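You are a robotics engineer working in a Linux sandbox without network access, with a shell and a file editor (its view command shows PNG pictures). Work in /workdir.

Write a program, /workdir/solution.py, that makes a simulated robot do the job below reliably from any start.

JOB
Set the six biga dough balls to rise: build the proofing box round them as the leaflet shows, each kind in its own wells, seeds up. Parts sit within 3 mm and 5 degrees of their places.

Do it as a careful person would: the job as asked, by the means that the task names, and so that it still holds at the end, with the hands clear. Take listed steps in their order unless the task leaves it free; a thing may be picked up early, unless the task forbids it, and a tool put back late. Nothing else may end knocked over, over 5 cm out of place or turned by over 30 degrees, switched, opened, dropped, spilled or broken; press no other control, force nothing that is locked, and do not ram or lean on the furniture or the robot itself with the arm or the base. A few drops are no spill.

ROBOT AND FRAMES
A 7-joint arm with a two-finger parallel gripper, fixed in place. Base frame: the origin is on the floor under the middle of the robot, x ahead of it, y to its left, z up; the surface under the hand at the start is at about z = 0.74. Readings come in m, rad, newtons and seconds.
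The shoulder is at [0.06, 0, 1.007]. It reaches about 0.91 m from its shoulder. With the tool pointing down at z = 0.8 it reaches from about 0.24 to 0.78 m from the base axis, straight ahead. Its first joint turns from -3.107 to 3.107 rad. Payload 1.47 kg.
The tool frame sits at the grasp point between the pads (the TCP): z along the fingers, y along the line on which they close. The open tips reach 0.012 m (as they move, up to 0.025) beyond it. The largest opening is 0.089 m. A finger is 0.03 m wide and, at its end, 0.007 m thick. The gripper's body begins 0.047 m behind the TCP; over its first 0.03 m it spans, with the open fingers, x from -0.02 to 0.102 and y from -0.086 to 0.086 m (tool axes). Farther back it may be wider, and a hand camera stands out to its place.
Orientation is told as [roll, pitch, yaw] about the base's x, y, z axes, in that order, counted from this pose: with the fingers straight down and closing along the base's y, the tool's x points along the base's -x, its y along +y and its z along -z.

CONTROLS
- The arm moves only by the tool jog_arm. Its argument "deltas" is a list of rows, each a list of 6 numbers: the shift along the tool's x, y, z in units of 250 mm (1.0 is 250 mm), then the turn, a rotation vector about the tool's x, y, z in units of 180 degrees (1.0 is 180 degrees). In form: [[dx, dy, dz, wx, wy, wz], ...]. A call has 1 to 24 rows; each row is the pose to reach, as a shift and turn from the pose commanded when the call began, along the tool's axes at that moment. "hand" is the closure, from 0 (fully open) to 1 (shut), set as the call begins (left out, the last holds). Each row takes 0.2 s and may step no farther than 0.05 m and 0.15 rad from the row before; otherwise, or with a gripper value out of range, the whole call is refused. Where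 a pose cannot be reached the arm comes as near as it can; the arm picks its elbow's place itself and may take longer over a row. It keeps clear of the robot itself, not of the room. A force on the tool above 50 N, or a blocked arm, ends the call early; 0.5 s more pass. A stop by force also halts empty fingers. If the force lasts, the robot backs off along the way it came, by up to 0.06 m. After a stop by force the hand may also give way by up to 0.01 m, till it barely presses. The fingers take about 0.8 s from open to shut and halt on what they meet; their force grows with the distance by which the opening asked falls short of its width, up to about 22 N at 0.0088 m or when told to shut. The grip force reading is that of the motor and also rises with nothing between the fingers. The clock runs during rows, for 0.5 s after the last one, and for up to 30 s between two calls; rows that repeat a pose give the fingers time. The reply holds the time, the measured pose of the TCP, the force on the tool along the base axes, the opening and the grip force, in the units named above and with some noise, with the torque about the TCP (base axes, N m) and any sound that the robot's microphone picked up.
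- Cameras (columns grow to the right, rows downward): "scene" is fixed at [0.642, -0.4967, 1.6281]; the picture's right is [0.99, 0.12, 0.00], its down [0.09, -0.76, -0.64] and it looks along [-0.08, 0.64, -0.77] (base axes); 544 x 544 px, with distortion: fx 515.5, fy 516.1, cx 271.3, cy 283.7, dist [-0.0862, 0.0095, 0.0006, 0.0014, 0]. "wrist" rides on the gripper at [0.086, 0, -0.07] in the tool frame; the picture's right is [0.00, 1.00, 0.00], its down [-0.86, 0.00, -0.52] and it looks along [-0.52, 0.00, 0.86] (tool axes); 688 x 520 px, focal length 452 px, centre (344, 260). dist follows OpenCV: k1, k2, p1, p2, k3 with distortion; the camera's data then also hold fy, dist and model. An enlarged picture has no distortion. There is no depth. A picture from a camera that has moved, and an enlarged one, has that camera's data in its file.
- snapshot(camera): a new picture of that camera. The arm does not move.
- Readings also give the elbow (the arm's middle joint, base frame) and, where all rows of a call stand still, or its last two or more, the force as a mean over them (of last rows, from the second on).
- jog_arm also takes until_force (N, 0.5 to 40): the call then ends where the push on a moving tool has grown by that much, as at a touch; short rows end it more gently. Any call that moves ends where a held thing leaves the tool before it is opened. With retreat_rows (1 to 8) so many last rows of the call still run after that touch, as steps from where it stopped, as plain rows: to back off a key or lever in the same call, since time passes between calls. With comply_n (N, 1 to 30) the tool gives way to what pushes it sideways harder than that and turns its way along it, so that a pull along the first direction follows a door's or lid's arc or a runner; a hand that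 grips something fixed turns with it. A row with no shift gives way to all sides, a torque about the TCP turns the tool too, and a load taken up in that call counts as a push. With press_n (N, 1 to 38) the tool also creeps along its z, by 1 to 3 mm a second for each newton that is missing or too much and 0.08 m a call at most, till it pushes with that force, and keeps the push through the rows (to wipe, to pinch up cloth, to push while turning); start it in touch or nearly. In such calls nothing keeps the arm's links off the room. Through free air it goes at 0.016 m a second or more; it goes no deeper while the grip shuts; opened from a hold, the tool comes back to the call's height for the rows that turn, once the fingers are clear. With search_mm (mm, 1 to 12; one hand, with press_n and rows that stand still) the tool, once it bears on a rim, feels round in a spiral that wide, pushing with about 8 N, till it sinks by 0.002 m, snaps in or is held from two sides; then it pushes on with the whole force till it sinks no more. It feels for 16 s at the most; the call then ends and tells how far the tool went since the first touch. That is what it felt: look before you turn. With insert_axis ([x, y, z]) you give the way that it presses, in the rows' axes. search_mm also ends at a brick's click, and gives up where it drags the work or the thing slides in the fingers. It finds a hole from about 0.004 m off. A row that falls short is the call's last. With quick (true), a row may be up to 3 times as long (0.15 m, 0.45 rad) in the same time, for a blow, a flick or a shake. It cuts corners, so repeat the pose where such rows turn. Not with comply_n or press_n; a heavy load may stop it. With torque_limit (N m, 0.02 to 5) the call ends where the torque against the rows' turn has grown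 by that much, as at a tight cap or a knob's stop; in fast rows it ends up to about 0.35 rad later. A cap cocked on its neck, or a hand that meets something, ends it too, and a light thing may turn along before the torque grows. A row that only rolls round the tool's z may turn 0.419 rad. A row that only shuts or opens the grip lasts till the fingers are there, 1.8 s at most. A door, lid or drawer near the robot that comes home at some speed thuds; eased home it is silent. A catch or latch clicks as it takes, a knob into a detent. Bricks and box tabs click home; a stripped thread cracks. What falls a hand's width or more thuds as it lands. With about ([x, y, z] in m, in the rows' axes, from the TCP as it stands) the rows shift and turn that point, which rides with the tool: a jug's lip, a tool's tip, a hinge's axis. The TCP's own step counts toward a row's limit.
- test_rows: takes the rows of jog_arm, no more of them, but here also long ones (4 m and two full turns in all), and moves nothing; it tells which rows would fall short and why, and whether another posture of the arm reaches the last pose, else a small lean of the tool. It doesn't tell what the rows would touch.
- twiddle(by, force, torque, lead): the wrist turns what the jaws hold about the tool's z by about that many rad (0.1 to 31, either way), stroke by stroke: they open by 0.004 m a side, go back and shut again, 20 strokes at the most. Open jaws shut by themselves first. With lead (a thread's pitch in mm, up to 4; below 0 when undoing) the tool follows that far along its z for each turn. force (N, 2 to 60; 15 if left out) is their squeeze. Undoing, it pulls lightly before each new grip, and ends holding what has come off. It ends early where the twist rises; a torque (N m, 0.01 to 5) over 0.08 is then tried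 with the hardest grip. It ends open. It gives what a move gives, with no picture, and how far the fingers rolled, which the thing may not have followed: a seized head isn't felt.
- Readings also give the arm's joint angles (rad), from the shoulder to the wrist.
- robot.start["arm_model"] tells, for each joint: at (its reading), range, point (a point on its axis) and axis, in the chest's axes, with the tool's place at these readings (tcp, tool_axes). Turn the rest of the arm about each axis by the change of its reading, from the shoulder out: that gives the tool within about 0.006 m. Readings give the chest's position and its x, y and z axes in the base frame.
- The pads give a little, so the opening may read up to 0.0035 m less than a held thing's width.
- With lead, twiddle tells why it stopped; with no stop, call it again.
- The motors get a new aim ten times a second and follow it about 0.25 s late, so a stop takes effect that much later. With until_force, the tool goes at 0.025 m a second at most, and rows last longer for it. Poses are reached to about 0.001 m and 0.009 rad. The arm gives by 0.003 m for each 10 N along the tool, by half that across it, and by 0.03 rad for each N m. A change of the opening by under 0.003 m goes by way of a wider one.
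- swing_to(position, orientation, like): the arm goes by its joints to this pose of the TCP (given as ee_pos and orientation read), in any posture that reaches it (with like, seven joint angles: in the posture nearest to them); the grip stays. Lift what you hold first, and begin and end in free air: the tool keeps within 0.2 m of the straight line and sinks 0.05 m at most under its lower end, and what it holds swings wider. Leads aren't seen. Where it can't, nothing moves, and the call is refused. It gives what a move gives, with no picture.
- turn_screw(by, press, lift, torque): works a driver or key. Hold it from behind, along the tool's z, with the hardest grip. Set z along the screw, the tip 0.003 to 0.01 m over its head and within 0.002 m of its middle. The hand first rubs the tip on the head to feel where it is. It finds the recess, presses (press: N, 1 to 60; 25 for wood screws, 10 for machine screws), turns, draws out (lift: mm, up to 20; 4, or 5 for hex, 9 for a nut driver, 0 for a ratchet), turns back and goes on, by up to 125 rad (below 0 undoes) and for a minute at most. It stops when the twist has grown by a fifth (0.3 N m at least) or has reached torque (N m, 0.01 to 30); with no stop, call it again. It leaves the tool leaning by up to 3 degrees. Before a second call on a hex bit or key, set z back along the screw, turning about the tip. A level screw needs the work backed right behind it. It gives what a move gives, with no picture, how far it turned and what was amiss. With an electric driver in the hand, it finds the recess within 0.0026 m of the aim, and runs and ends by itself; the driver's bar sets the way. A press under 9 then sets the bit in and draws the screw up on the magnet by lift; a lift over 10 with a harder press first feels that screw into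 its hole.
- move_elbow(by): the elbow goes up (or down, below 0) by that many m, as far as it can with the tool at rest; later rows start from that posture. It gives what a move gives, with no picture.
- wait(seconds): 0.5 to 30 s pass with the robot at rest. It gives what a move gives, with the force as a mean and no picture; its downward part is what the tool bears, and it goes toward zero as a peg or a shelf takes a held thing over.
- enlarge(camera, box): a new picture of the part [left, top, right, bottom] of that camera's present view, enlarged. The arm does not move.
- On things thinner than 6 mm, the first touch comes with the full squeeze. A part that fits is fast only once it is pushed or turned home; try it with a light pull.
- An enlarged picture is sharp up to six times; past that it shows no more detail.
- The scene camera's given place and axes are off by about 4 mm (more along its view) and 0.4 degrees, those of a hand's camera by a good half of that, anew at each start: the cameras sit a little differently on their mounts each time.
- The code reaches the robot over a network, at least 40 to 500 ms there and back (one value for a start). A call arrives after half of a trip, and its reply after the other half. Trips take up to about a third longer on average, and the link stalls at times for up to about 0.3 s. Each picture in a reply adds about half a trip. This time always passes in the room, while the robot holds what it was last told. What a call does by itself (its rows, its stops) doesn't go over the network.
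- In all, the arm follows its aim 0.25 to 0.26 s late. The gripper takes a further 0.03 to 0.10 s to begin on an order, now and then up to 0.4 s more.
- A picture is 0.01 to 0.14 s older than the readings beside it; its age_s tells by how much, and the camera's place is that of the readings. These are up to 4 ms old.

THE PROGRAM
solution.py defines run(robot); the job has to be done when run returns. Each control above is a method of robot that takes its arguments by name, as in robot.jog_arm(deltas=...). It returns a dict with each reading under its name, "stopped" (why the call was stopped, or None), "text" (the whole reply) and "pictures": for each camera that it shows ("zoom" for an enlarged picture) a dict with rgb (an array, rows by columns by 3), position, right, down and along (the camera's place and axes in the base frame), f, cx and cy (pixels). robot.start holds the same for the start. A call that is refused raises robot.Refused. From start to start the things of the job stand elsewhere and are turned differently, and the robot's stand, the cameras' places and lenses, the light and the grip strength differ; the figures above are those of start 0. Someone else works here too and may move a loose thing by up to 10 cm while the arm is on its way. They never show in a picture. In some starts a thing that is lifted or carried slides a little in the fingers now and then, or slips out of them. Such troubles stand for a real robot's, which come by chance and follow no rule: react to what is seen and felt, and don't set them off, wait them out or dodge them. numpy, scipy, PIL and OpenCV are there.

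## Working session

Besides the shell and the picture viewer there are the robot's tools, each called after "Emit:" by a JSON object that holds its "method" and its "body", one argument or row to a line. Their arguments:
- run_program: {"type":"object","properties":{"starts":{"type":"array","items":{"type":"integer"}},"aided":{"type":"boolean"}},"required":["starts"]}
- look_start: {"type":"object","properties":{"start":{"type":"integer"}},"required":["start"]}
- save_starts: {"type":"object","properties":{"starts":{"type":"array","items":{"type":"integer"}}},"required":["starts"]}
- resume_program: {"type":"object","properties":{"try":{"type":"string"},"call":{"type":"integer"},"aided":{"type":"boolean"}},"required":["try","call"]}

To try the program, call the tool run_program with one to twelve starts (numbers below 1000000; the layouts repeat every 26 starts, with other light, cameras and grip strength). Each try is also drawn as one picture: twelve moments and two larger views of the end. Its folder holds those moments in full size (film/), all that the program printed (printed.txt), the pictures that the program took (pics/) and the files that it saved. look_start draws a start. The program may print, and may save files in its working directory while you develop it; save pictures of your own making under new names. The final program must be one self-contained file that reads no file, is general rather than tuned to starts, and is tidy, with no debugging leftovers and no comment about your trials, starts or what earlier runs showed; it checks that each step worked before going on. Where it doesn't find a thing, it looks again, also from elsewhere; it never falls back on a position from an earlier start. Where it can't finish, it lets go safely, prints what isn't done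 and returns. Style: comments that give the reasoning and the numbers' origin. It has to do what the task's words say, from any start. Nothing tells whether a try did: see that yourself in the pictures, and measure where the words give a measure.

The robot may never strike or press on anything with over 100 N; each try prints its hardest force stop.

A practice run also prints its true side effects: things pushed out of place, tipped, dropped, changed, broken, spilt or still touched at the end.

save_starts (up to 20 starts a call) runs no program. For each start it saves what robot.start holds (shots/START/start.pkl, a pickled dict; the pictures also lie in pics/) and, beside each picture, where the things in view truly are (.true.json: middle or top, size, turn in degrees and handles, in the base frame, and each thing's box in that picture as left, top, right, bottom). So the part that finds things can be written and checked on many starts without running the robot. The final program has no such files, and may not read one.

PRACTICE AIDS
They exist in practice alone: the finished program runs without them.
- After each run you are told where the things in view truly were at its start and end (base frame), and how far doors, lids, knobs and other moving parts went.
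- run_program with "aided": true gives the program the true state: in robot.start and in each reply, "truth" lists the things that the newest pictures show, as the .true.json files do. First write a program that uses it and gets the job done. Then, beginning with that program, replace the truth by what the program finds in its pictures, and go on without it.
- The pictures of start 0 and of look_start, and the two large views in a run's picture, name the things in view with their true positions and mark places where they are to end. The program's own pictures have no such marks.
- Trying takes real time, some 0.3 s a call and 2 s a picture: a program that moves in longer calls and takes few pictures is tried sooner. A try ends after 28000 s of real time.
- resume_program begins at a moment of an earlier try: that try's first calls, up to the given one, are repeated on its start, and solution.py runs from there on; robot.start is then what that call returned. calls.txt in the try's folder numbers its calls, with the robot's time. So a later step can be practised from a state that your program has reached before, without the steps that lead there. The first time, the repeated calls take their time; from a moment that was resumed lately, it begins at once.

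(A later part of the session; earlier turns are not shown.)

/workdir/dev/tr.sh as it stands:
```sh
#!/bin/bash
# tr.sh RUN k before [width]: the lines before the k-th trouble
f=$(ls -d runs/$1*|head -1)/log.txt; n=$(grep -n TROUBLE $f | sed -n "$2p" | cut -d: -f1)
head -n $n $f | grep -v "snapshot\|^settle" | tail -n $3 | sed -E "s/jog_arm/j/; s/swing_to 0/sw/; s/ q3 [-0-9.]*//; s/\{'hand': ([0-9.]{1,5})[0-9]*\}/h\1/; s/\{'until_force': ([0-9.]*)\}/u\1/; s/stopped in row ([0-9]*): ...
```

```bash
cd /workdir; cat dev/src/60_kinds.py; for d in runs/032_*; do echo $d; grep -n "TROUBLE\|left the\|passed its" $d/log.txt | cut -c1-110; done; cat dev/rl.py dev/tt.py
```

```text
# --------------------------------------------------------------------------------------
# Kinds of things, and how each is held
# --------------------------------------------------------------------------------------

class Grip:
    """A way to hold a part: the tool's pose in the part's frame, and the width held.

    The pads' middle line runs through point, and the tips end that far beyond it (mm).
    A hand that leans outward reaches farther, so a light part may be taken with the pads
    askew by some degrees; it turns flat to them as it comes free."""

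    def __init__(self, point, beyond, width, yaw, pitch=0, roll=0, askew=0, cost=0.0):
        axes = tool_axes(yaw * DEG, pitch * DEG) @ turn((roll * DEG, 0, 0))
        self.width, self.cost = width * MM, cost + bool(askew) + abs(askew) / 10
        depth = beyond * MM - tip_depth(self.width)
        self.tool = pose(np.array(point) * MM + depth * axes[:, 2], axes)
        pivot = pose((0, 0, -depth))
        self.taking = self.tool @ pivot @ pose(axes=turn((askew * DEG, 0, 0))) @ inverse(pivot)


def cross_grips(offsets, z, beyonds, width, askews):
    """Grips across a long part. offsets tell how far from its middle, towards the camera;
    the first is the best, as the camera then sees an end and the part hangs level."""
    return [Grip((-s * offset, 0, z), beyond, width, 90 - 90 * s, pitch, askew=askew,
                 cost=0.2 * (beyonds[0] - beyond) + abs(pitch) / 6 + abs(offset - offsets[0]) / 20)
            for offset, s, beyond, pitch, askew
            in itertools.product(offsets, (1, -1), beyonds, (0, 18, -18), askews)]


ASKEW = (0, 5, -5, 9, -9, 13, -13, 17, -17, 21, -21)

# Tints as ranges of log(red / green) and log(blue / green), both less the table's, and of
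# how speckled the surface is. Measured on the parts, with a margin.
SPECK = 5.5 * MM            # the size of the dough's specks between the seeds
ANY = (-9, 9)
GREEN = ((-0.09, 0.08), (-0.1, 0.1), ANY)
PALE = ((0.09, 0.23), (0.11, 0.3), ANY)
STEELY = ((0.03, 0.23), (0.05, 0.33), ANY)      # steel also mirrors some of the table
WOODEN = ((0.24, 0.55), (-0.4, 0.03), ANY)
FLOURY = ((0.1, 0.5), (-0.3, 0.27), ANY)
BRICK_RED = ((0.57, 1), (-0.35, 0), ANY)
SKY_BLUE = ((-0.5, -0.08), (0.15, 0.55), ANY)
DOUGHY = ((0.1, 0.24), (0.02, 0.22), (-9, 0.04))
BLUE_SEEDS = ((0.09, 0.25), (0.11, 0.36), (0.07, 9))
BROWN_SEEDS = ((0.27, 0.65), (-0.18, 0.15), (0.07, 9))


class Kind:
    """What is known of a kind of thing; lengths are given in mm.

    count   how many there are
    face    the height at which its tint shows from above
    turns   how many turns about its z leave it the same
    entry   how deep it goes into its seat
    doubt   how far a picture may misjudge its distance when it is held
    levels  the heights over the table at which it may stand
    floor   the height at which it comes to lie if it falls into the box
    The slacks tell how far a picture may correct its pose at rest and in the hand (mm, mrad)."""

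    def __init__(self, name, count, shape, tint, face, grips=(), turns=2, entry=0, doubt=0.7,
                 levels=(0,), floor=None, rest_slack=(8, 8, 1, 2, 2, 80),
                 hand_slack=(4, 0.7, 3, 8, 60, 8)):
        self.name, self.count, self.shape, self.grips = name, count, shape, grips
        self.tint, self.face, self.entry, self.doubt = tint, face * MM, entry * MM, doubt * MM
        self.levels, self.floor = TABLE + np.array(levels) * MM, floor and TABLE + floor * MM
        self.turns = [level(0, 0, 0, 2 * np.pi * k / turns) for k in range(turns)]
        self.rest_slack, self.hand_slack = np.array(rest_slack) * MM, np.array(hand_slack) * MM

    def proof(self, where):
        """The support that tells it from look-alikes."""
        if self.shape is BALL:
            return 0.29 if in_box(where) else 0.53      # poppy seeds have nearly the pan's hue
        # Lying down, so small a shape as the thermometer fits much by chance.
        return 0.6 if self.shape is THERMOMETER and tilt_of(where) > 30 * DEG else 0.45


class Thing:
    def __init__(self, kind):
        self.kind, self.where = kind, np.eye(4)
        self.home = self.where              # where it last stood on the table
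        self.lost = True                    # where is not to be trusted
        self.host = self.seat = None        # the thing that it has been set in, and its place there

    def rides_on(self, other):
        return self.host is not None and (self.host is other or self.host.rides_on(other))

    @property
    def cloud(self):
        return apply(self.where, self.kind.shape.cloud)


def ball_kind(name, tint):
    grips = [Grip((0, 0, z), 3, 48, yaw, pitch, roll, cost=cost) for yaw in range(0, 360, 15)
             for pitch in (0, 12, 24, 30, 36, 45, -12, -24)
             for z, roll, cost in ((12, 0, 0), (16, 0, 0.3), (18.5, 0, 1), (18.5, 11, 1.3), (18.5, -11, 1.3))]
    return Kind(f"{name} dough ball", 2, BALL, tint, 26, grips, turns=24, levels=(6,), floor=48,
                rest_slack=(8, 8, 8, 0, 0, 0))


def thermometer_grips():
    """The head is held by its rim, leaning so that the camera sees the stem from the side.

    Where the head lies flat, on the block or on its face, only the pads' lower corners reach
    down to the rim. Held by its faces it cannot go into the lid, but it can be fetched from
    far out."""
    grips = []
    for yaw in range(0, 360, 15):
        heading = turn(UP * yaw * DEG)
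        grips += [Grip((0, 0, 65), beyond, 42, yaw, -lean, cost=(11 - beyond) / 4)
                  for lean in (0, 15, 27, 36, 45, 54, 72, 90, 105, 120) for beyond in (11, 7)]
        for lean in (15, 27, 36, 45, 54):
            # The middle of the tips, with the corner 5 mm past the axis and 2 mm clear.
            out, up = 16 * np.cos(lean * DEG) - 5, 16 * np.sin(lean * DEG) + 2
            grips += [Grip(heading @ (out, 0, 58.5 + up), 0, 42, yaw, -lean, cost=2.5),
                      Grip(heading @ (out, 0, 71.8 - up), 0, 42, yaw, lean - 180, cost=2.5)]
        for roll, askew in itertools.product((90, -90), (0, 12, -12, 22, -22, 32, -32)):
            grips.append(Grip(heading @ (0, 13 * np.sign(roll), 65), 8, 13, yaw, roll=roll,
                              askew=askew, cost=1))
    return grips


def pane_kind(name, shape):
    """The camera stands 86 mm out from the fingers and has to see the pane's end face. Grips
    nearer to the end, or leaning along the pane, reach farther where the stand is askew."""
    grips = [Grip((s * (from_end - shape.box[1, 0] / MM), 0, 92), 18, 5, 90 - 90 * s, pitch, cost=cost)
             for from_end, pitch, cost in ((72, 0, 0), (48, 0, 0.5), (48, -18, 1)) for s in (1, -1)]
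    return Kind(name, 2, shape, SKY_BLUE, 94, grips, entry=98, levels=(8,),
                rest_slack=(8, 8, 1, 20, 4, 80))


K_BASE = Kind("proofing box base", 1, BASE, PALE, 20)
K_TILE = Kind("terracotta warming tile", 1, TILE, BRICK_RED, 14,
              cross_grips((0, 14, -14, 28, -28), 11, (7, 4), 54, ASKEW[:5]), entry=6, floor=22)
K_RAIL = Kind("wooden rail", 2, RAIL, WOODEN, 14,
              cross_grips((24, 50, -10), 14, (4, 2), 14, ASKEW), entry=10, floor=24)
K_PAN = Kind("roll pan", 1, PAN, PALE, 20,
             [Grip((x, s * 72, 9), 0, 2, yaw, cost=abs(x) / 30)
              for x in (0, -25, 25) for s in (1, -1) for yaw in (0, 180)],
             floor=40, hand_slack=(4, 1.5, 3, 60, 40, 15))
FLOURED = ball_kind("floured", DOUGHY)
POPPY = ball_kind("poppy seed", BLUE_SEEDS)
FLAX = ball_kind("flax seed", BROWN_SEEDS)
K_LONG = pane_kind("long side pane", LONG_PANE)
K_SHORT = pane_kind("short side pane", SHORT_PANE)
PANES = (K_LONG, K_SHORT)
K_LID = Kind("proofing box lid", 1, LID, SKY_BLUE, 13,
             [Grip((0, 0, 28), 10.5 - abs(pitch) / 6, 34.4, yaw, pitch,
                   cost=0.3 * (yaw % 180 == 0) + abs(pitch) / 10)
              for yaw in range(0, 360, 90) for pitch in (0, 18, -18)],
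             entry=8, floor=116, hand_slack=(4, 1, 3, 20, 60, 60))
K_THERMOMETER = Kind("dial thermometer", 1, THERMOMETER, STEELY, 68, thermometer_grips(),
                     turns=24, entry=58.5, doubt=3, levels=(-47, 6.5), floor=76,
                     rest_slack=(8, 8, 4, 150, 150, 150), hand_slack=(4, 1, 4, 40, 150, 40))
K_RACK = Kind("pane stand", 1, RACK, None, 32)      # hidden by the panes, and told by them
K_BLOCK = Kind("thermometer block", 1, BLOCK, WOODEN, 45, turns=4)
K_BOARD = Kind("floured board", 1, BOARD, FLOURY, 12)
K_LEAFLET = Kind("leaflet", 1, LEAFLET, PALE, 10, turns=1)

# The order in which things are looked for: those found first rule out look-alikes.
KINDS = (K_BASE, K_PAN, K_LID, K_TILE, K_LEAFLET, K_LONG, K_SHORT, K_RACK, K_RAIL,
         POPPY, FLAX, FLOURED, K_BOARD, K_BLOCK, K_THERMOMETER)


runs/032_start105
883:TROUBLE the poppy seed dough ball is not where it was
961:TROUBLE the poppy seed dough ball does not go in
1586:TROUBLE the proofing box lid does not go in
1632:TROUBLE the proofing box base is not where it was
1733:TROUBLE the proofing box lid does not go in
runs/032_start124
1033:#204 461.9 jog_arm 7  [386.3,165.,806.5] F [-0.2,-0.1,0.4] [0.02,-0.02,0.01] gap 41.2/0N q3 0.00 stopped 
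1034:TROUBLE a move ended early (stopped in row 1: the held thing left the tool; the commanded pose is now the
1606:TROUBLE the short side pane is not where it was
1996:TROUBLE the dial thermometer had to be laid down first
runs/032_start126
1221:TROUBLE there is no way to take the flax seed dough ball
runs/032_start75
771:TROUBLE the floured dough ball does not go in
1285:TROUBLE the long side pane is not where it was
1422:TROUBLE the short side pane is not where it was
runs/032_start76
552:TROUBLE the wooden rail is not where it was
863:TROUBLE the poppy seed dough ball is not seen in the hand
runs/032_start77
runs/032_start78
562:TROUBLE the wooden rail is not seen in the hand
810:TROUBLE the floured dough ball lies 2.8 mm off
922:#222 471.5 jog_arm 5  [425.3,54.7,817.3] F [-0.2,0.,-0.2] [-0.01,-0.01,0.01] gap 41.5/0N q3 0.04 stopped i
923:TROUBLE a move ended early (stopped in row 5: the held thing left the tool; the commanded pose is now the 
1257:#336 752.1 jog_arm 12  [443.4,224.7,903.1] F [-1.1,0.6,1.5] [-0.12,-0.06,0.01] gap 41.7/0N q3 0.28 stoppe
1258:TROUBLE a move ended early (stopped in row 10: the held thing left the tool; the commanded pose is now th
1585:#500 1060.5 jog_arm 5  [274.4,604.1,877.6] F [0.2,0.2,-0.7] [0.02,0.,0.02] gap 0.0/20N q3 0.05 stopped in
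1586:TROUBLE a move ended early (stopped in row 5: the held thing left the tool; the commanded pose is now the
1666:#541 1125.3 jog_arm 7  [165.5,448.6,909.8] F [-0.6,-0.1,1.1] [-0.06,0.,-0.01] gap 13.6/0N q3 0.23 stopped
1667:TROUBLE a move ended early (stopped in row 7: the held thing left the tool; the commanded pose is now the
1768:TROUBLE the proofing box lid does not go in
runs/032_start80
runs/032_start82
1540:TROUBLE the dial thermometer had to be laid down first
runs/032_start83
517:#64 174.9 jog_arm 7  [555.8,425.2,911.8] F [-0.1,-0.1,-0.5] [-0.01,-0.01,0.04] gap 0.0/23N q3 -0.02 stoppe
518:TROUBLE a move ended early (stopped in row 7: the held thing left the tool; the commanded pose is now the 
953:#254 612.7 jog_arm 18  [452.8,126.5,907.7] F [-0.4,2.2,-0.2] [-0.23,-0.1,0.04] gap 41.6/0N q3 0.18 stopped
954:TROUBLE a move ended early (stopped in row 11: the held thing left the tool; the commanded pose is now the
1254:TROUBLE a poppy seed dough ball is nowhere to be seen
import pickle,numpy as np,json,glob,os
from dl import *
from S import *
np.set_printoptions(suppress=True,linewidth=200,precision=2)
class Run:
    def __init__(s,d):
        d=glob.glob('runs/'+d+'*')[0] if not os.path.exists(d) else d
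        s.dir=d; s.log=pickle.load(open(d+'/log.pkl','rb'))
        s.V=[e for e in s.log if e[0]=='view']; s.fits=[e for e in s.log if e[0]=='fit']
        fs=sorted(glob.glob(d+'/pics/*.png'),key=lambda f:int(os.path.basename(f).split('_')[0]))[-len(s.V):]
        s.file={e[1]:f for e,f in zip(s.V,fs)}; s.e={e[1]:e for e in s.V}
        s.lens=Lens(); L=[e[1] for e in s.log if e[0]=='lens']
        if L: s.lens.fix=L[-1]
    def view(s,n,lens=None):
        e=s.e[n]; p=load(s.file[n]); T=e[2]
        v=View({'pictures':{'w':p},'ee_pos':T[:3,3],'orientation':Rot.from_matrix(T[:3,:3]@FINGERS_DOWN).as_euler('xyz'),'finger_gap':e[3]},'w',lens or s.lens)
        v.raw=p['rgb']; v.n=n; v.truth=e[4]; return v
    def fitsof(s,n): return [(getattr(S,e[1]),e[3]) for e in s.fits if e[4] and e[4][-1]==n and e[1]]
    def show(s,ns,cols=3,scale=.75,out='v/a.png'):
        ims=[]
        for n in ns:
            I=Image.fromarray(draw(s.view(n),s.fitsof(n))); ImageDraw.Draw(I).text((3,3),'#%d'%n,fill='red'); ims.append(np.array(I))
        mont(ims,out,cols,scale)
if __name__=='__main__':
    import sys
    r=Run(sys.argv[1]); r.show([int(a) for a in sys.argv[4:]],int(sys.argv[2]),float(sys.argv[3]))
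from rl import *
import sys
# tt.py RUN from to : fits against the truth
r=Run(sys.argv[1]); a,b=int(sys.argv[2]),int(sys.argv[3])
N={'BASE':'box base','LONG_PANE':'long side','SHORT_PANE':'short side','PAN':'roll pan','LID':'lid','TILE':'tile','RAIL':'rail','BALL':'ball','THERMOMETER':'dial'}
want=sys.argv[4:] or N
seen=set()
for e in r.fits:
    if e[1] in want and e[4] and a<=e[4][-1]<=b and e[4][-1] in r.e and (e[1],e[4][-1]) not in seen:
        seen.add((e[1],e[4][-1])); e=max([f for f in r.fits if f[1]==e[1] and f[4]==e[4]],key=lambda f:f[6])
        T=[t for t in r.e[e[4][-1]][4] or [] if N[e[1]] in t['name']]
        if not T: continue
        c=apply(e[3],getattr(S,e[1]).middle); t=min(T,key=lambda t:np.linalg.norm(c-t['centre']))
        print(e[4],e[1],'err',(c-t['centre'])/MM,'yaw %.2f true %s'%(yaw_of(e[3])/DEG,t['yaw']),'sup %.2f'%e[6],t['centre'],t['tilt'])
```

```bash
cd /workdir; dev/tr.sh 032_start105 3 75; ls runs/032_start105 runs/032_start105/film
```

```text
 fit LID [519.,521.] d [0.,0.06,0.22] [0.16,0.76,0.22] sup 0.98 0.94 at [390.54,343.49,740.31] -89.22
#522 1259.3 j 10 u4 [390.5,342.8,782.7] F [0.3,-0.5,0.2] [-0.01,-0.03,0.] gap 44.7/0N 
#523 1260.8 j 1 h0.837 [390.5,343.,783.] F [0.3,0.8,0.1] [0.21,-0.02,0.] gap 34.1/28N 
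#524 1262.6 j 5 [391.3,343.6,812.9] F [0.,0.,-3.4] [0.04,-0.01,-0.01] gap 34.1/28N 
#525 1264.9 j 7 [391.8,343.4,916.2] F [-0.2,-0.3,-2.5] [-0.01,0.,-0.03] gap 34.1/28N 
 fit LID [526.] d [0.55,-1.11,-0.] [1.52,-2.03,1.23] sup 0.90 0.86 at [391.53,342.98,873.51] -89.29
#527 1271.2 j 20 [501.2,14.6,916.] F [-1.2,0.2,-3.3] [0.03,-0.07,0.02] gap 34.1/28N 
#528 1273.0 j 5 [521.1,-45.6,915.3] F [-0.2,-0.4,-3.1] [-0.03,0.04,-0.01] gap 34.1/28N 
 fit LID [529.] d [0.42,0.04,-0.17] [1.74,-0.78,-1.97] sup 0.87 0.82 at [521.9,-44.93,872.78] 89.65
 fit BASE [529.] d [-0.53,0.83,0.] [0.,0.,-1.06] sup 0.71 0.25 at [471.15,-43.26,738.92] 89.45
 fit BASE [529.] d [-1.64,0.83,0.] [0.,0.,-1.14] sup 0.74 0.32 at [471.13,-44.36,738.92] 89.45
#530 1275.4 j 3 [471.8,-45.3,916.5] F [0.8,-0.4,-1.6] [0.03,-0.02,0.02] gap 34.1/28N 
#531 1277.0 j 2 u4 [470.7,-44.4,905.1] F [0.7,-1.1,-3.3] [-0.01,0.02,-0.03] gap 34.1/28N 
 fit LID [532.] d [0.14,0.14,0.13] [0.61,-0.28,1.08] sup 0.92 0.90 at [471.64,-43.85,862.45] 89.64
 fit BASE [529.,532.] d [-0.6,-0.,0.] [0.,0.,0.07] sup 0.54 0.14 at [471.14,-43.86,738.92] 89.46
 fit BASE [529.,532.] d [-1.2,0.,0.] [0.,0.,-0.12] sup 0.53 0.16 at [471.13,-44.46,738.92] 89.44
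#533 1279.8 j 3 [470.8,-44.4,905.2] F [-0.1,-0.1,-2.5] [-0.01,0.01,0.01] gap 34.1/28N 
#534 1282.5 j 9 u3 [471.,-43.3,896.8] F [1.5,1.3,-1.2] [-0.01,0.04,-0.03] gap 34.1/28N 
#535 1284.0 j 3 [471.,-43.4,896.8] F [2.2,1.4,-0.9] [0.,0.,-0.08] gap 34.1/28N 
entry False [2.3,1.5,1.6,0.01,-0.01,-0.09] -0.01009 -2.765
#536 1288.9 j 20 [470.6,-44.6,898.] F [-0.1,1.4,-2.6] [0.04,0.03,0.07] gap 34.1/28N 
#537 1290.5 j 4 [471.3,-44.5,896.9] F [-0.4,0.3,-3.4] [-0.02,0.01,0.01] gap 34.1/28N 
#538 1291.8 j 2 u3 [471.2,-44.8,896.] F [0.1,0.7,-2.3] [-0.02,0.,0.17] gap 34.1/28N 
#539 1293.2 j 3 [471.2,-44.8,896.] F [-0.1,1.8,-2.3] [0.,-0.01,0.09] gap 34.1/27N 
entry False [0.,1.9,0.2,0.01,-0.02,0.08] -0.01019 -3.564
swung 0
#540 1294.8 j 8 u3 [471.2,-44.5,895.9] F [1.1,-0.2,-2.8] [-0.01,-0.07,0.08] gap 34.1/28N TOUCH3
left 4.335
#541 1296.0 j 2 [469.7,-43.4,903.9] F [0.1,-1.,-1.7] [0.,0.02,-0.03] gap 34.1/28N 
#542 1297.3 j 2 [470.8,-44.1,904.4] F [0.,0.4,-2.1] [-0.02,0.02,0.03] gap 34.1/28N 
#543 1298.6 j 2 u4 [470.6,-43.9,905.5] F [-0.6,-0.1,-3.1] [0.,-0.03,-0.01] gap 34.1/28N 
 fit LID [544.] d [0.21,0.07,-0.09] [-0.25,-32.46,0.99] sup 0.94 0.92 at [470.89,-43.43,862.93] 89.19
 fit BASE [529.,544.] d [0.08,0.,0.] [0.,0.,-0.13] sup 0.53 0.08 at [471.14,-43.78,738.92] 89.45
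 fit BASE [529.,544.] d [-0.44,0.01,0.] [0.,0.,-0.24] sup 0.53 0.08 at [471.13,-44.3,738.92] 89.44
#545 1301.3 j 2 [471.,-43.9,904.7] F [-0.8,-0.8,-2.7] [0.,-0.01,-0.01] gap 34.1/28N 
#546 1302.5 j 2 [469.6,-43.8,905.] F [0.5,-0.3,-2.3] [0.,-0.04,0.03] gap 34.1/28N 
#547 1304.0 j 3 [469.7,-43.7,905.] F [0.1,1.3,-2.2] [0.02,-0.01,0.] gap 34.1/28N 
#548 1306.7 j 9 u3 [469.1,-43.9,898.] F [1.9,0.2,-1.6] [0.02,-0.02,-0.06] gap 34.1/28N TOUCH9
#549 1308.3 j 3 [468.7,-44.7,898.5] F [0.2,-0.1,-2.] [0.,0.06,0.04] gap 34.1/28N 
entry True [0.1,-1.4,0.2,-0.02,0.07,0.04] 0.02067 -0.9562
#550 1313.2 j 20 [469.3,-44.4,897.1] F [1.4,0.3,-1.3] [-0.08,-0.02,0.22] gap 34.1/28N 
#551 1314.9 j 4 [469.9,-44.1,896.9] F [0.8,-0.2,-1.6] [-0.06,-0.05,0.09] gap 34.1/28N 
#552 1316.4 j 2 u3 [470.,-42.9,896.4] F [0.9,-0.5,-1.] [-0.02,0.01,0.1] gap 34.1/28N TOUCH2
#553 1317.9 j 3 [470.1,-43.,896.5] F [1.1,-0.3,-1.7] [-0.03,0.,0.13] gap 34.1/27N 
entry True [1.,-1.6,0.5,-0.05,0.01,0.13] 0.05009 -2.957
#554 1322.7 j 20 [469.2,-45.1,896.9] F [1.4,2.7,-1.] [0.06,-0.05,0.14] gap 34.1/28N 
#555 1324.5 j 4 [469.5,-44.9,897.] F [2.4,-0.3,-2.5] [0.03,-0.01,0.09] gap 34.1/28N 
#556 1325.7 j 2 u3 [469.9,-44.2,896.1] F [2.1,1.,0.1] [-0.06,-0.01,-0.01] gap 34.1/28N 
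#557 1327.2 j 3 [469.9,-44.2,896.1] F [1.7,1.4,0.9] [0.03,-0.06,0.19] gap 34.1/28N 
entry False [1.6,0.1,3.1,0.01,-0.05,0.19] -0.01048 -3.353
#558 1328.4 j 2 [469.3,-44.9,902.9] F [-0.2,-0.7,-2.7] [-0.04,-0.01,-0.06] gap 34.1/28N 
#559 1329.6 j 2 [470.,-43.9,903.1] F [-0.1,-0.3,-3.5] [0.02,-0.01,0.] gap 34.1/28N 
#560 1331.0 j 2 u4 [469.6,-44.1,903.8] F [-0.4,-0.3,-2.8] [0.,0.02,0.03] gap 34.1/28N 
 fit LID [561.] d [0.28,-0.28,-0.09] [-0.87,-39.78,0.28] sup 0.88 0.83 at [470.54,-43.42,861.33] 89.28
 fit BASE [529.,561.] d [-0.,0.,0.] [0.,0.,0.05] sup 0.50 0.05 at [471.14,-43.78,738.92] 89.45
 fit BASE [529.,561.] d [-0.71,-0.,0.] [0.,0.,-0.06] sup 0.48 0.06 at [471.13,-44.49,738.92] 89.44
#562 1333.5 j 2 [467.3,-43.5,904.4] F [-0.7,-0.6,-2.3] [0.01,0.01,0.] gap 34.1/28N 
#563 1334.8 j 2 [467.8,-45.,904.4] F [-0.5,0.4,-3.2] [-0.01,-0.01,0.] gap 34.1/28N 
#564 1336.1 j 2 [468.6,-44.2,904.5] F [0.7,-0.2,-3.3] [0.,0.02,0.03] gap 34.1/28N 
#565 1337.6 j 3 [468.6,-44.3,904.5] F [0.9,0.5,-3.6] [0.,0.05,0.] gap 34.1/28N 
#566 1340.3 j 9 u3 [469.,-44.1,896.4] F [2.3,2.1,-0.7] [-0.03,0.03,-0.04] gap 34.1/28N 
#567 1341.8 j 3 [469.,-44.1,896.3] F [2.4,2.4,-1.8] [-0.03,0.05,-0.04] gap 34.1/28N 
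entry False [1.5,1.9,1.8,-0.03,0.,-0.04] 0.03 -3.016
#568 1346.7 j 20 [468.2,-44.7,897.2] F [0.1,-0.1,-1.8] [0.07,-0.03,0.05] gap 34.1/28N 
#569 1348.4 j 4 [468.9,-44.7,897.3] F [0.8,0.4,-3.1] [0.03,-0.02,0.] gap 34.1/28N 
#570 1349.8 j 2 u3 [468.5,-43.9,896.7] F [0.5,-0.7,-2.2] [0.02,0.,0.01] gap 34.1/28N 
#571 1351.3 j 3 [468.5,-43.9,896.7] F [1.3,-0.3,-1.1] [0.,0.02,0.] gap 34.1/28N 
entry False [0.4,-0.8,2.5,0.,-0.03,0.] -0.0002875 -2.621
#572 1356.3 j 20 [467.,-45.2,897.1] F [-1.4,0.3,-2.5] [0.12,0.01,-0.15] gap 34.1/28N 
#573 1358.0 j 4 [468.9,-42.9,898.1] F [-0.5,0.,-3.2] [-0.03,-0.01,-0.02] gap 34.1/28N 
#574 1359.7 j 2 u3 [468.1,-43.,897.2] F [0.,0.4,-1.7] [-0.03,0.04,0.01] gap 34.1/28N TOUCH2
#575 1361.1 j 3 [468.5,-43.1,897.3] F [0.,-0.3,-2.] [0.,0.01,0.03] gap 34.1/29N 
entry True [-0.9,-0.8,1.6,0.,-0.04,0.03] -0.0003833 -2.026
#576 1362.4 j 2 [469.1,-43.9,903.4] F [-0.4,1.3,-2.6] [-0.01,0.01,0.] gap 34.1/28N 
TROUBLE the proofing box lid does not go in
runs/032_start105:
calls.txt
film
film.png
log.pkl
log.txt
pics
printed.txt
solution.py

runs/032_start105/film:
00_0s.png
01_70s.png
02_139s.png
03_177s.png
04_249s.png
05_350s.png
06_512s.png
07_720s.png
08_1008s.png
09_1178s.png
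10_1381s.png
11_1596s.png
```

```bash
cd /workdir; python3 dev/tt.py 032_start105 440 700 BASE LID LONG_PANE SHORT_PANE; python3 dev/rl.py 032_start105 2 1 529 532 544 561
```

```text
[441] LONG_PANE err [ 1.07  0.33 -2.56] yaw 82.93 true -97.0 sup 0.99 [0.609, 0.239, 0.926] 1
[443] LONG_PANE err [ 1.32  1.08 -3.29] yaw 89.43 true -91.0 sup 0.96 [0.562, -0.094, 0.926] 0
[443] BASE err [-0.27  0.31 -1.08] yaw 89.53 true -91.0 sup 0.82 [0.474, -0.043, 0.799] 0
[446] LONG_PANE err [ 0.92  0.85 -2.65] yaw 89.42 true -91.0 sup 0.98 [0.558, -0.045, 0.914] 1
[443, 446] BASE err [-0.26  0.29 -1.08] yaw 89.64 true -91.0 sup 0.74 [0.474, -0.043, 0.799] 0
[451] LONG_PANE err [ 0.62  0.61 -2.28] yaw 89.38 true -91.0 sup 0.96 [0.558, -0.043, 0.906] 1
[456] BASE err [ 0.7   0.16 -1.08] yaw 89.32 true -91.0 sup 0.97 [0.474, -0.043, 0.799] 0
[456] LONG_PANE err [ 1.37 -0.14 -1.08] yaw 89.36 true -91.0 sup 0.98 [0.558, -0.043, 0.809] 0
[459] SHORT_PANE err [ 0.2   0.59 -0.42] yaw 82.86 true -97.0 sup 0.89 [0.53, 0.248, 0.797] 1
[459, 461] SHORT_PANE err [ 0.21  0.64 -0.51] yaw 82.90 true -97.0 sup 0.92 [0.53, 0.248, 0.797] 1
[466] SHORT_PANE err [ 0.6  -0.1  -2.11] yaw 82.87 true -97.0 sup 0.99 [0.529, 0.248, 0.923] 1
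[468] SHORT_PANE err [-0.13  0.4  -2.46] yaw 178.94 true -1.0 sup 1.00 [0.526, 0.071, 0.923] 0
[468] BASE err [-2.8  -0.37 -1.08] yaw 89.37 true -91.0 sup 0.86 [0.474, -0.043, 0.799] 0
[471] SHORT_PANE err [ 0.05  0.05 -2.33] yaw 179.49 true -1.0 sup 1.00 [0.471, 0.071, 0.913] 1
[468, 471] BASE err [-2.81 -0.23 -1.08] yaw 89.37 true -91.0 sup 0.82 [0.474, -0.043, 0.799] 0
[476] SHORT_PANE err [-0.53  0.65 -2.74] yaw 179.51 true 0.0 sup 1.00 [0.475, 0.072, 0.907] 1
[481] BASE err [-2.42  0.09 -1.08] yaw 89.12 true -91.0 sup 0.73 [0.474, -0.043, 0.799] 0
[481] SHORT_PANE err [ 0.51  0.64 -1.08] yaw 179.40 true -1.0 sup 0.92 [0.474, 0.072, 0.809] 0
[484] SHORT_PANE err [ 0.78 -0.33 -0.31] yaw 82.87 true -97.0 sup 0.81 [0.569, 0.244, 0.797] 1
[484, 486] SHORT_PANE err [ 0.92 -0.05 -2.35] yaw 82.95 true -97.0 sup 0.87 [0.569, 0.244, 0.797] 1
[491] SHORT_PANE err [ 0.72  0.94 -1.62] yaw 82.90 true -97.0 sup 1.00 [0.57, 0.243, 0.924] 1
[493] SHORT_PANE err [-0.3   0.79 -2.96] yaw 178.82 true -1.0 sup 1.00 [0.521, -0.16, 0.925] 0
[493] BASE err [-2.76  0.52 -1.08] yaw 89.42 true -91.0 sup 0.90 [0.474, -0.043, 0.799] 0
[496] SHORT_PANE err [-0.44  0.29 -2.98] yaw 179.21 true -1.0 sup 1.00 [0.472, -0.157, 0.913] 0
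[493, 496] BASE err [-2.76  0.29 -1.08] yaw 89.42 true -91.0 sup 0.87 [0.474, -0.043, 0.799] 0
[501] SHORT_PANE err [-0.84  0.31 -2.77] yaw 179.23 true -1.0 sup 1.00 [0.468, -0.16, 0.906] 0
[506] SHORT_PANE err [-0.82  0.57 -3.09] yaw 179.29 true -1.0 sup 0.98 [0.472, -0.159, 0.914] 1
[493, 506] BASE err [-2.76  0.28 -1.08] yaw 89.46 true -91.0 sup 0.85 [0.474, -0.043, 0.799] 0
[510] SHORT_PANE err [-0.48  0.72 -3.15] yaw 179.25 true -1.0 sup 1.00 [0.471, -0.159, 0.906] 1
[516] BASE err [-2.02  0.27 -1.08] yaw 89.51 true -91.0 sup 0.81 [0.474, -0.043, 0.799] 0
[516] SHORT_PANE err [-0.46  0.26 -1.08] yaw 179.35 true -1.0 sup 0.96 [0.472, -0.158, 0.809] 0
[519] LID err [ 0.49 -0.53 -0.21] yaw -89.23 true 91.0 sup 1.00 [0.39, 0.344, 0.759] 0
[519, 521] LID err [ 0.54 -0.55  0.01] yaw -89.22 true 91.0 sup 0.98 [0.39, 0.344, 0.759] 0
[526] LID err [ 0.42 -0.14  0.21] yaw -89.29 true 91.0 sup 0.90 [0.391, 0.343, 0.892] 0
[529] LID err [-0.03  0.04  0.48] yaw 89.65 true -90.0 sup 0.87 [0.522, -0.045, 0.891] 0
[529] BASE err [-2.87 -1.36 -1.08] yaw 89.45 true -91.0 sup 0.74 [0.474, -0.043, 0.799] 0
[532] LID err [0.71 0.11 0.15] yaw 89.64 true -90.0 sup 0.92 [0.471, -0.044, 0.881] 0
[529, 532] BASE err [-2.86 -0.86 -1.08] yaw 89.46 true -91.0 sup 0.54 [0.474, -0.043, 0.799] 0
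[544] LID err [0.55 0.53 0.61] yaw 89.19 true -91.0 sup 0.94 [0.471, -0.044, 0.881] 2
[529, 544] BASE err [-2.86 -0.78 -1.08] yaw 89.45 true -91.0 sup 0.53 [0.474, -0.043, 0.799] 0
[561] LID err [0.29 0.57 0.02] yaw 89.28 true -91.0 sup 0.88 [0.471, -0.044, 0.88] 2
[529, 561] BASE err [-2.86 -0.78 -1.08] yaw 89.45 true -91.0 sup 0.50 [0.474, -0.043, 0.799] 0
[587, 589] LID err [ 0.67  0.06 -1.2 ] yaw 90.21 true 90.0 sup 0.99 [0.391, 0.344, 0.759] 0
[592] LID err [ 0.43 -0.54 -0.21] yaw -89.77 true 90.0 sup 1.00 [0.391, 0.344, 0.759] 0
[592, 594] LID err [ 0.52 -0.62 -0.06] yaw -89.76 true 90.0 sup 0.97 [0.391, 0.344, 0.759] 0
[599] LID err [-0.02 -0.88  0.3 ] yaw -89.77 true 90.0 sup 0.89 [0.391, 0.344, 0.891] 0
[602] LID err [ 0.65 -0.34  0.26] yaw 89.37 true -91.0 sup 0.88 [0.521, -0.044, 0.892] 0
[602] BASE err [-2.91 -1.49 -1.08] yaw 89.35 true -91.0 sup 0.76 [0.474, -0.043, 0.799] 0
[604, 606] BASE err [-0.09  9.53 -0.59] yaw 89.35 true -91.0 sup 0.47 [0.474, -0.043, 0.799] 0
[608] LID err [0.47 0.54 0.8 ] yaw 89.41 true -91.0 sup 0.88 [0.523, -0.035, 0.892] 0
[608] BASE err [-2.97  8.03 -0.88] yaw 89.38 true -91.0 sup 0.75 [0.474, -0.043, 0.799] 0
[611] LID err [ 0.49 -0.27  0.86] yaw 89.41 true -91.0 sup 0.93 [0.474, -0.033, 0.882] 0
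[608, 611] BASE err [-0.15  9.46 -0.88] yaw 89.39 true -91.0 sup 0.53 [0.474, -0.043, 0.799] 0
[629] LID err [-0.01  0.51  0.27] yaw 89.51 true -91.0 sup 0.94 [0.473, -0.034, 0.88] 1
[608, 629] BASE err [-0.15  8.98 -0.88] yaw 89.39 true -91.0 sup 0.59 [0.474, -0.043, 0.799] 0
[647] LID err [0.58 0.74 0.36] yaw 88.26 true -92.0 sup 0.91 [0.474, -0.034, 0.88] 0
[608, 647] BASE err [-0.14  9.02 -0.88] yaw 89.38 true -91.0 sup 0.54 [0.474, -0.043, 0.799] 0
[673, 675] LID err [ 0.91  0.12 -1.19] yaw 90.03 true 90.0 sup 0.99 [0.392, 0.344, 0.759] 0
[678] LID err [ 0.82 -0.44 -0.19] yaw -89.93 true 90.0 sup 0.99 [0.392, 0.344, 0.759] 0
[678, 680] LID err [ 0.92 -0.6  -0.15] yaw -89.95 true 90.0 sup 0.98 [0.392, 0.344, 0.759] 0
[685] LID err [0.45 0.15 0.25] yaw -89.93 true 90.0 sup 0.91 [0.393, 0.343, 0.89] 0
```

View /workdir/v/a.png

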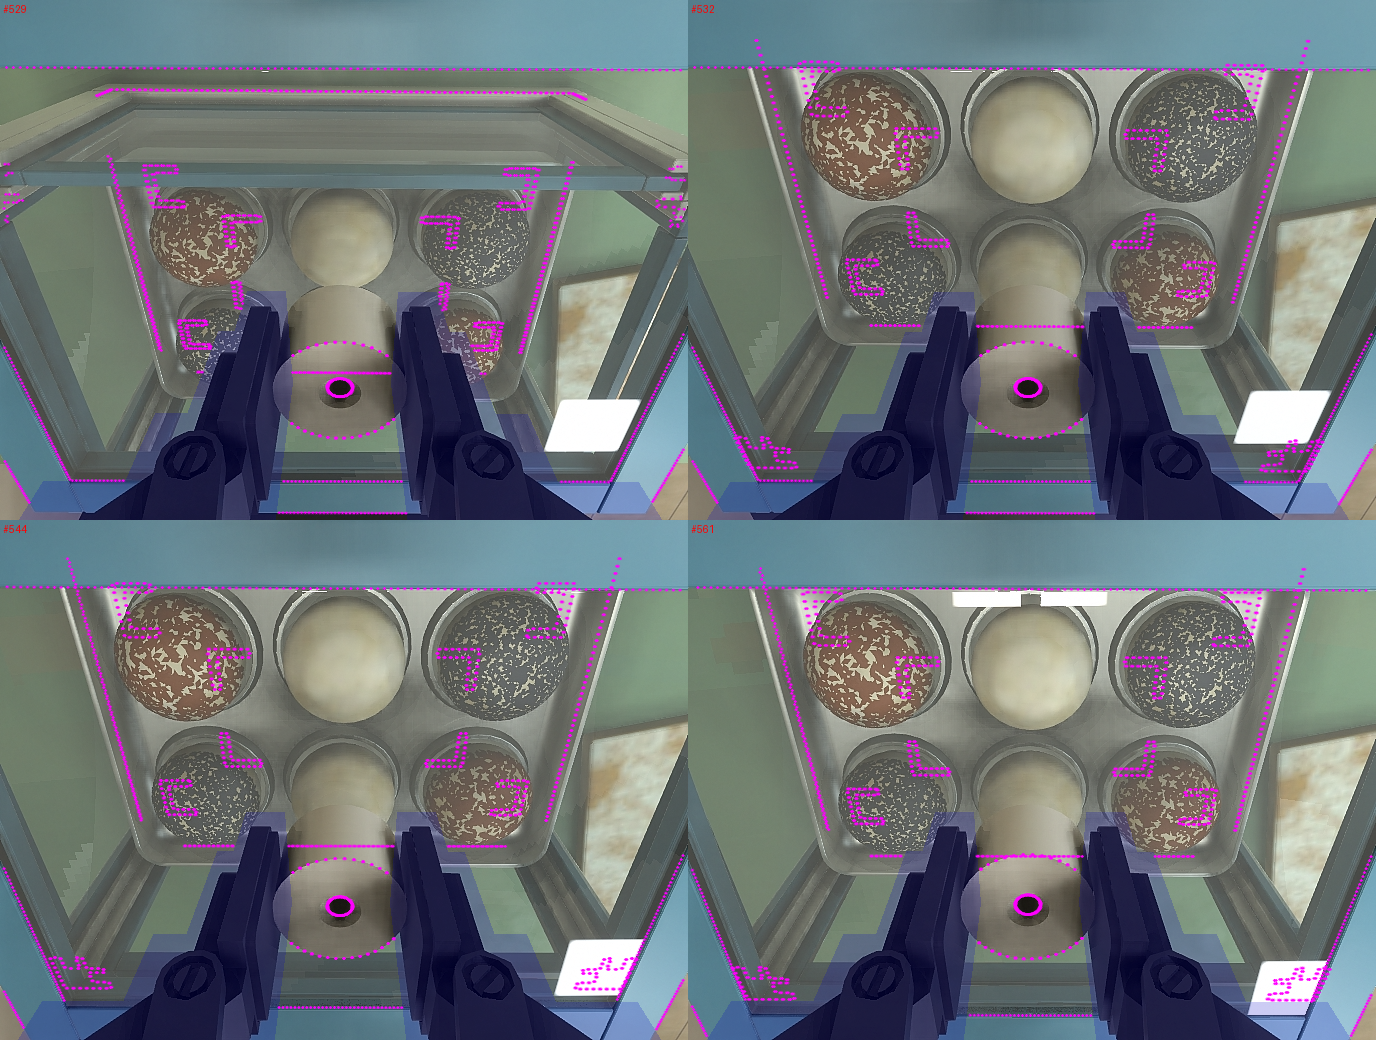

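```bash
cd /workdir; grep -n "fit BASE" runs/032_start105/log.txt | sed -n '20,200p' | cut -c1-140 | tail -60; python3 dev/rl.py 032_start105 2 1 456 468 471 493
```

```text
646:  fit BASE [142.] d [-0.82,-0.05,0.] [0.,0.,0.3] sup 1.00 1.00 at [474.04,-43.89,739.52] 89.36
647:  fit BASE [142.] d [-0.83,-0.05,0.] [0.,0.,0.35] sup 1.00 1.00 at [474.04,-43.89,739.52] 89.36
888:  fit BASE [243.,245.] d [0.96,1.4,-0.99] [0.,0.,23.84] sup 0.98 0.95 at [474.64,-42.99,739.01] 89.37
889:  fit BASE [243.,245.] d [-0.01,0.,-0.09] [0.,0.,-0.01] sup 0.98 0.95 at [474.63,-43.,738.92] 89.37
890:  fit BASE [243.,245.] d [4.25,4.25,-0.14] [0.,0.,19.62] sup 0.11 0.09 at [495.62,72.8,739.86] 9.12
891:  fit BASE [243.,245.] d [-0.03,-0.08,0.03] [0.,0.,0.94] sup 0.11 0.09 at [495.61,72.71,739.88] 9.18
892:  fit BASE [243.,245.] d [-0.96,1.31,0.21] [0.,0.,4.31] sup 0.15 0.18 at [458.87,-154.84,740.21] 8.25
893:  fit BASE [243.,245.] d [0.51,-0.02,-0.08] [0.,0.,3.22] sup 0.15 0.15 at [459.38,-154.78,740.13] 8.43
1308:  fit BASE [418.] d [0.3,-0.74,0.] [0.,0.,-0.99] sup 0.98 0.97 at [475.38,-42.71,738.92] 89.31
1309:  fit BASE [418.] d [0.3,-0.74,0.] [0.,0.,-1.] sup 0.98 0.97 at [475.38,-42.71,738.92] 89.31
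1314:  fit BASE [418.,421.] d [-0.01,0.36,0.] [0.,0.,1.07] sup 0.91 0.53 at [475.02,-42.72,738.92] 89.37
1315:  fit BASE [418.,421.] d [-0.02,0.47,0.] [0.,0.,2.14] sup 0.90 0.65 at [474.91,-42.72,738.92] 89.43
1332:  fit BASE [431.] d [0.11,0.01,0.] [0.,0.,4.34] sup 0.98 0.92 at [475.01,-42.61,738.92] 89.62
1333:  fit BASE [431.] d [0.11,0.01,0.] [0.,0.,4.34] sup 0.98 0.92 at [475.01,-42.6,738.92] 89.62
1354:  fit BASE [443.] d [-0.1,1.27,0.] [0.,0.,-1.49] sup 0.82 0.79 at [473.73,-42.69,738.92] 89.53
1355:  fit BASE [443.] d [-0.1,1.27,0.] [0.,0.,-1.49] sup 0.81 0.79 at [473.73,-42.69,738.92] 89.53
1360:  fit BASE [443.,446.] d [-0.02,-0.01,0.] [0.,0.,1.92] sup 0.74 0.23 at [473.74,-42.71,738.92] 89.64
1361:  fit BASE [443.,446.] d [-0.02,-0.01,0.] [0.,0.,1.93] sup 0.74 0.23 at [473.74,-42.71,738.92] 89.64
1378:  fit BASE [456.] d [-0.12,-0.96,-0.] [0.,0.,-5.59] sup 0.97 0.88 at [474.7,-42.84,738.92] 89.32
1379:  fit BASE [456.] d [-0.13,-0.96,-0.] [0.,0.,-5.58] sup 0.97 0.88 at [474.7,-42.84,738.92] 89.32
1400:  fit BASE [468.] d [-0.71,0.8,0.] [0.,0.,2.5] sup 0.73 0.73 at [473.9,-43.54,738.92] 89.47
1401:  fit BASE [468.] d [-0.57,3.49,0.] [0.,0.,0.82] sup 0.86 0.88 at [471.2,-43.37,738.92] 89.37
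1406:  fit BASE [468.,471.] d [0.14,0.02,0.] [0.,0.,0.01] sup 0.82 0.25 at [471.19,-43.23,738.92] 89.37
1407:  fit BASE [468.,471.] d [0.14,0.02,0.] [0.,0.,0.01] sup 0.82 0.25 at [471.19,-43.23,738.92] 89.37
1424:  fit BASE [481.] d [0.32,-0.39,-0.] [0.,0.,-4.42] sup 0.73 0.29 at [471.58,-42.91,738.92] 89.12
1425:  fit BASE [481.] d [0.32,-0.39,-0.] [0.,0.,-4.43] sup 0.73 0.29 at [471.57,-42.91,738.92] 89.12
1446:  fit BASE [493.] d [0.42,0.34,0.] [0.,0.,5.2] sup 0.90 0.89 at [471.24,-42.48,738.92] 89.42
1447:  fit BASE [493.] d [0.44,0.34,0.] [0.,0.,5.28] sup 0.90 0.89 at [471.24,-42.46,738.92] 89.42
1452:  fit BASE [493.,496.] d [-0.23,0.,0.] [0.,0.,0.16] sup 0.87 0.20 at [471.24,-42.71,738.92] 89.42
1453:  fit BASE [493.,496.] d [-0.23,0.,0.] [0.,0.,0.15] sup 0.87 0.20 at [471.24,-42.71,738.92] 89.42
1471:  fit BASE [493.,506.] d [-0.01,0.,0.] [0.,0.,0.68] sup 0.85 0.13 at [471.24,-42.72,738.92] 89.46
1472:  fit BASE [493.,506.] d [-0.01,0.01,0.] [0.,0.,0.7] sup 0.85 0.13 at [471.24,-42.72,738.92] 89.46
1488:  fit BASE [516.] d [0.,-0.74,0.] [0.,0.,0.85] sup 0.81 0.36 at [471.98,-42.73,738.92] 89.51
1489:  fit BASE [516.] d [-0.,-0.74,0.] [0.,0.,0.92] sup 0.81 0.36 at [471.97,-42.73,738.92] 89.52
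1511:  fit BASE [529.] d [-0.53,0.83,0.] [0.,0.,-1.06] sup 0.71 0.25 at [471.15,-43.26,738.92] 89.45
1512:  fit BASE [529.] d [-1.64,0.83,0.] [0.,0.,-1.14] sup 0.74 0.32 at [471.13,-44.36,738.92] 89.45
1517:  fit BASE [529.,532.] d [-0.6,-0.,0.] [0.,0.,0.07] sup 0.54 0.14 at [471.14,-43.86,738.92] 89.46
1518:  fit BASE [529.,532.] d [-1.2,0.,0.] [0.,0.,-0.12] sup 0.53 0.16 at [471.13,-44.46,738.92] 89.44
1537:  fit BASE [529.,544.] d [0.08,0.,0.] [0.,0.,-0.13] sup 0.53 0.08 at [471.14,-43.78,738.92] 89.45
1538:  fit BASE [529.,544.] d [-0.44,0.01,0.] [0.,0.,-0.24] sup 0.53 0.08 at [471.13,-44.3,738.92] 89.44
1563:  fit BASE [529.,561.] d [-0.,0.,0.] [0.,0.,0.05] sup 0.50 0.05 at [471.14,-43.78,738.92] 89.45
1564:  fit BASE [529.,561.] d [-0.71,-0.,0.] [0.,0.,-0.06] sup 0.48 0.06 at [471.13,-44.49,738.92] 89.44
1627:  fit BASE [602.] d [-0.2,0.05,0.] [0.,0.,-1.56] sup 0.71 0.19 at [471.09,-43.99,738.92] 89.36
1628:  fit BASE [602.] d [-0.7,0.04,0.] [0.,0.,-1.68] sup 0.76 0.32 at [471.09,-44.49,738.92] 89.35
1630:  fit BASE [602.] d [0.08,-0.66,0.11] [-0.16,-0.1,0.03] sup 0.39 0.13 at [483.8,-49.71,739.03] 89.45
1631:  fit BASE [602.] d [-0.02,0.78,0.04] [0.13,0.,-3.85] sup 0.52 0.51 at [482.36,-49.8,738.96] 89.23
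1637:  fit BASE [604.,606.] d [-1.26,6.14,-0.59] [0.,0.,-46.27] sup 0.47 0.10 at [473.91,-33.47,739.41] 89.35
1638:  fit BASE [604.,606.] d [-0.02,0.1,-0.29] [0.,0.,-0.08] sup 0.47 0.09 at [473.81,-33.49,739.12] 89.34
1639:  fit BASE [604.,606.] d [-2.,0.81,0.37] [0.,0.,-12.89] sup 0.16 0.20 at [475.26,77.98,740.37] 91.26
1640:  fit BASE [604.,606.] d [-0.,0.,0.25] [0.,0.,0.35] sup 0.16 0.20 at [475.26,77.97,740.62] 91.28
1641:  fit BASE [604.,606.] d [-1.92,0.72,-0.01] [0.,0.,8.99] sup 0.20 0.12 at [391.76,-46.04,739.99] 104.51
1642:  fit BASE [604.,606.] d [0.45,0.7,-0.04] [0.,0.,-6.75] sup 0.22 0.14 at [390.98,-45.78,739.95] 104.13
1650:  fit BASE [608.] d [-0.26,-0.05,0.] [0.,0.,0.71] sup 0.72 0.23 at [473.86,-33.74,739.12] 89.38
1651:  fit BASE [608.] d [-1.51,2.77,0.] [0.,0.,0.61] sup 0.75 0.41 at [471.03,-34.97,739.12] 89.38
1656:  fit BASE [608.,611.] d [0.21,0.01,0.] [0.,0.,0.14] sup 0.53 0.18 at [473.85,-33.54,739.12] 89.39
1657:  fit BASE [608.,611.] d [0.19,0.01,0.] [0.,0.,0.11] sup 0.52 0.18 at [473.85,-33.56,739.12] 89.39
1683:  fit BASE [608.,629.] d [-0.49,-0.01,0.] [0.,0.,-0.02] sup 0.59 0.28 at [473.85,-34.02,739.12] 89.39
1684:  fit BASE [608.,629.] d [-0.5,-0.01,0.] [0.,0.,-0.03] sup 0.58 0.26 at [473.86,-34.04,739.12] 89.39
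1710:  fit BASE [608.,647.] d [0.05,-0.,0.] [0.,0.,-0.16] sup 0.54 0.21 at [473.86,-33.97,739.12] 89.38
1711:  fit BASE [608.,647.] d [0.05,-0.,0.] [0.,0.,-0.16] sup 0.54 0.21 at [473.86,-33.98,739.12] 89.38
```

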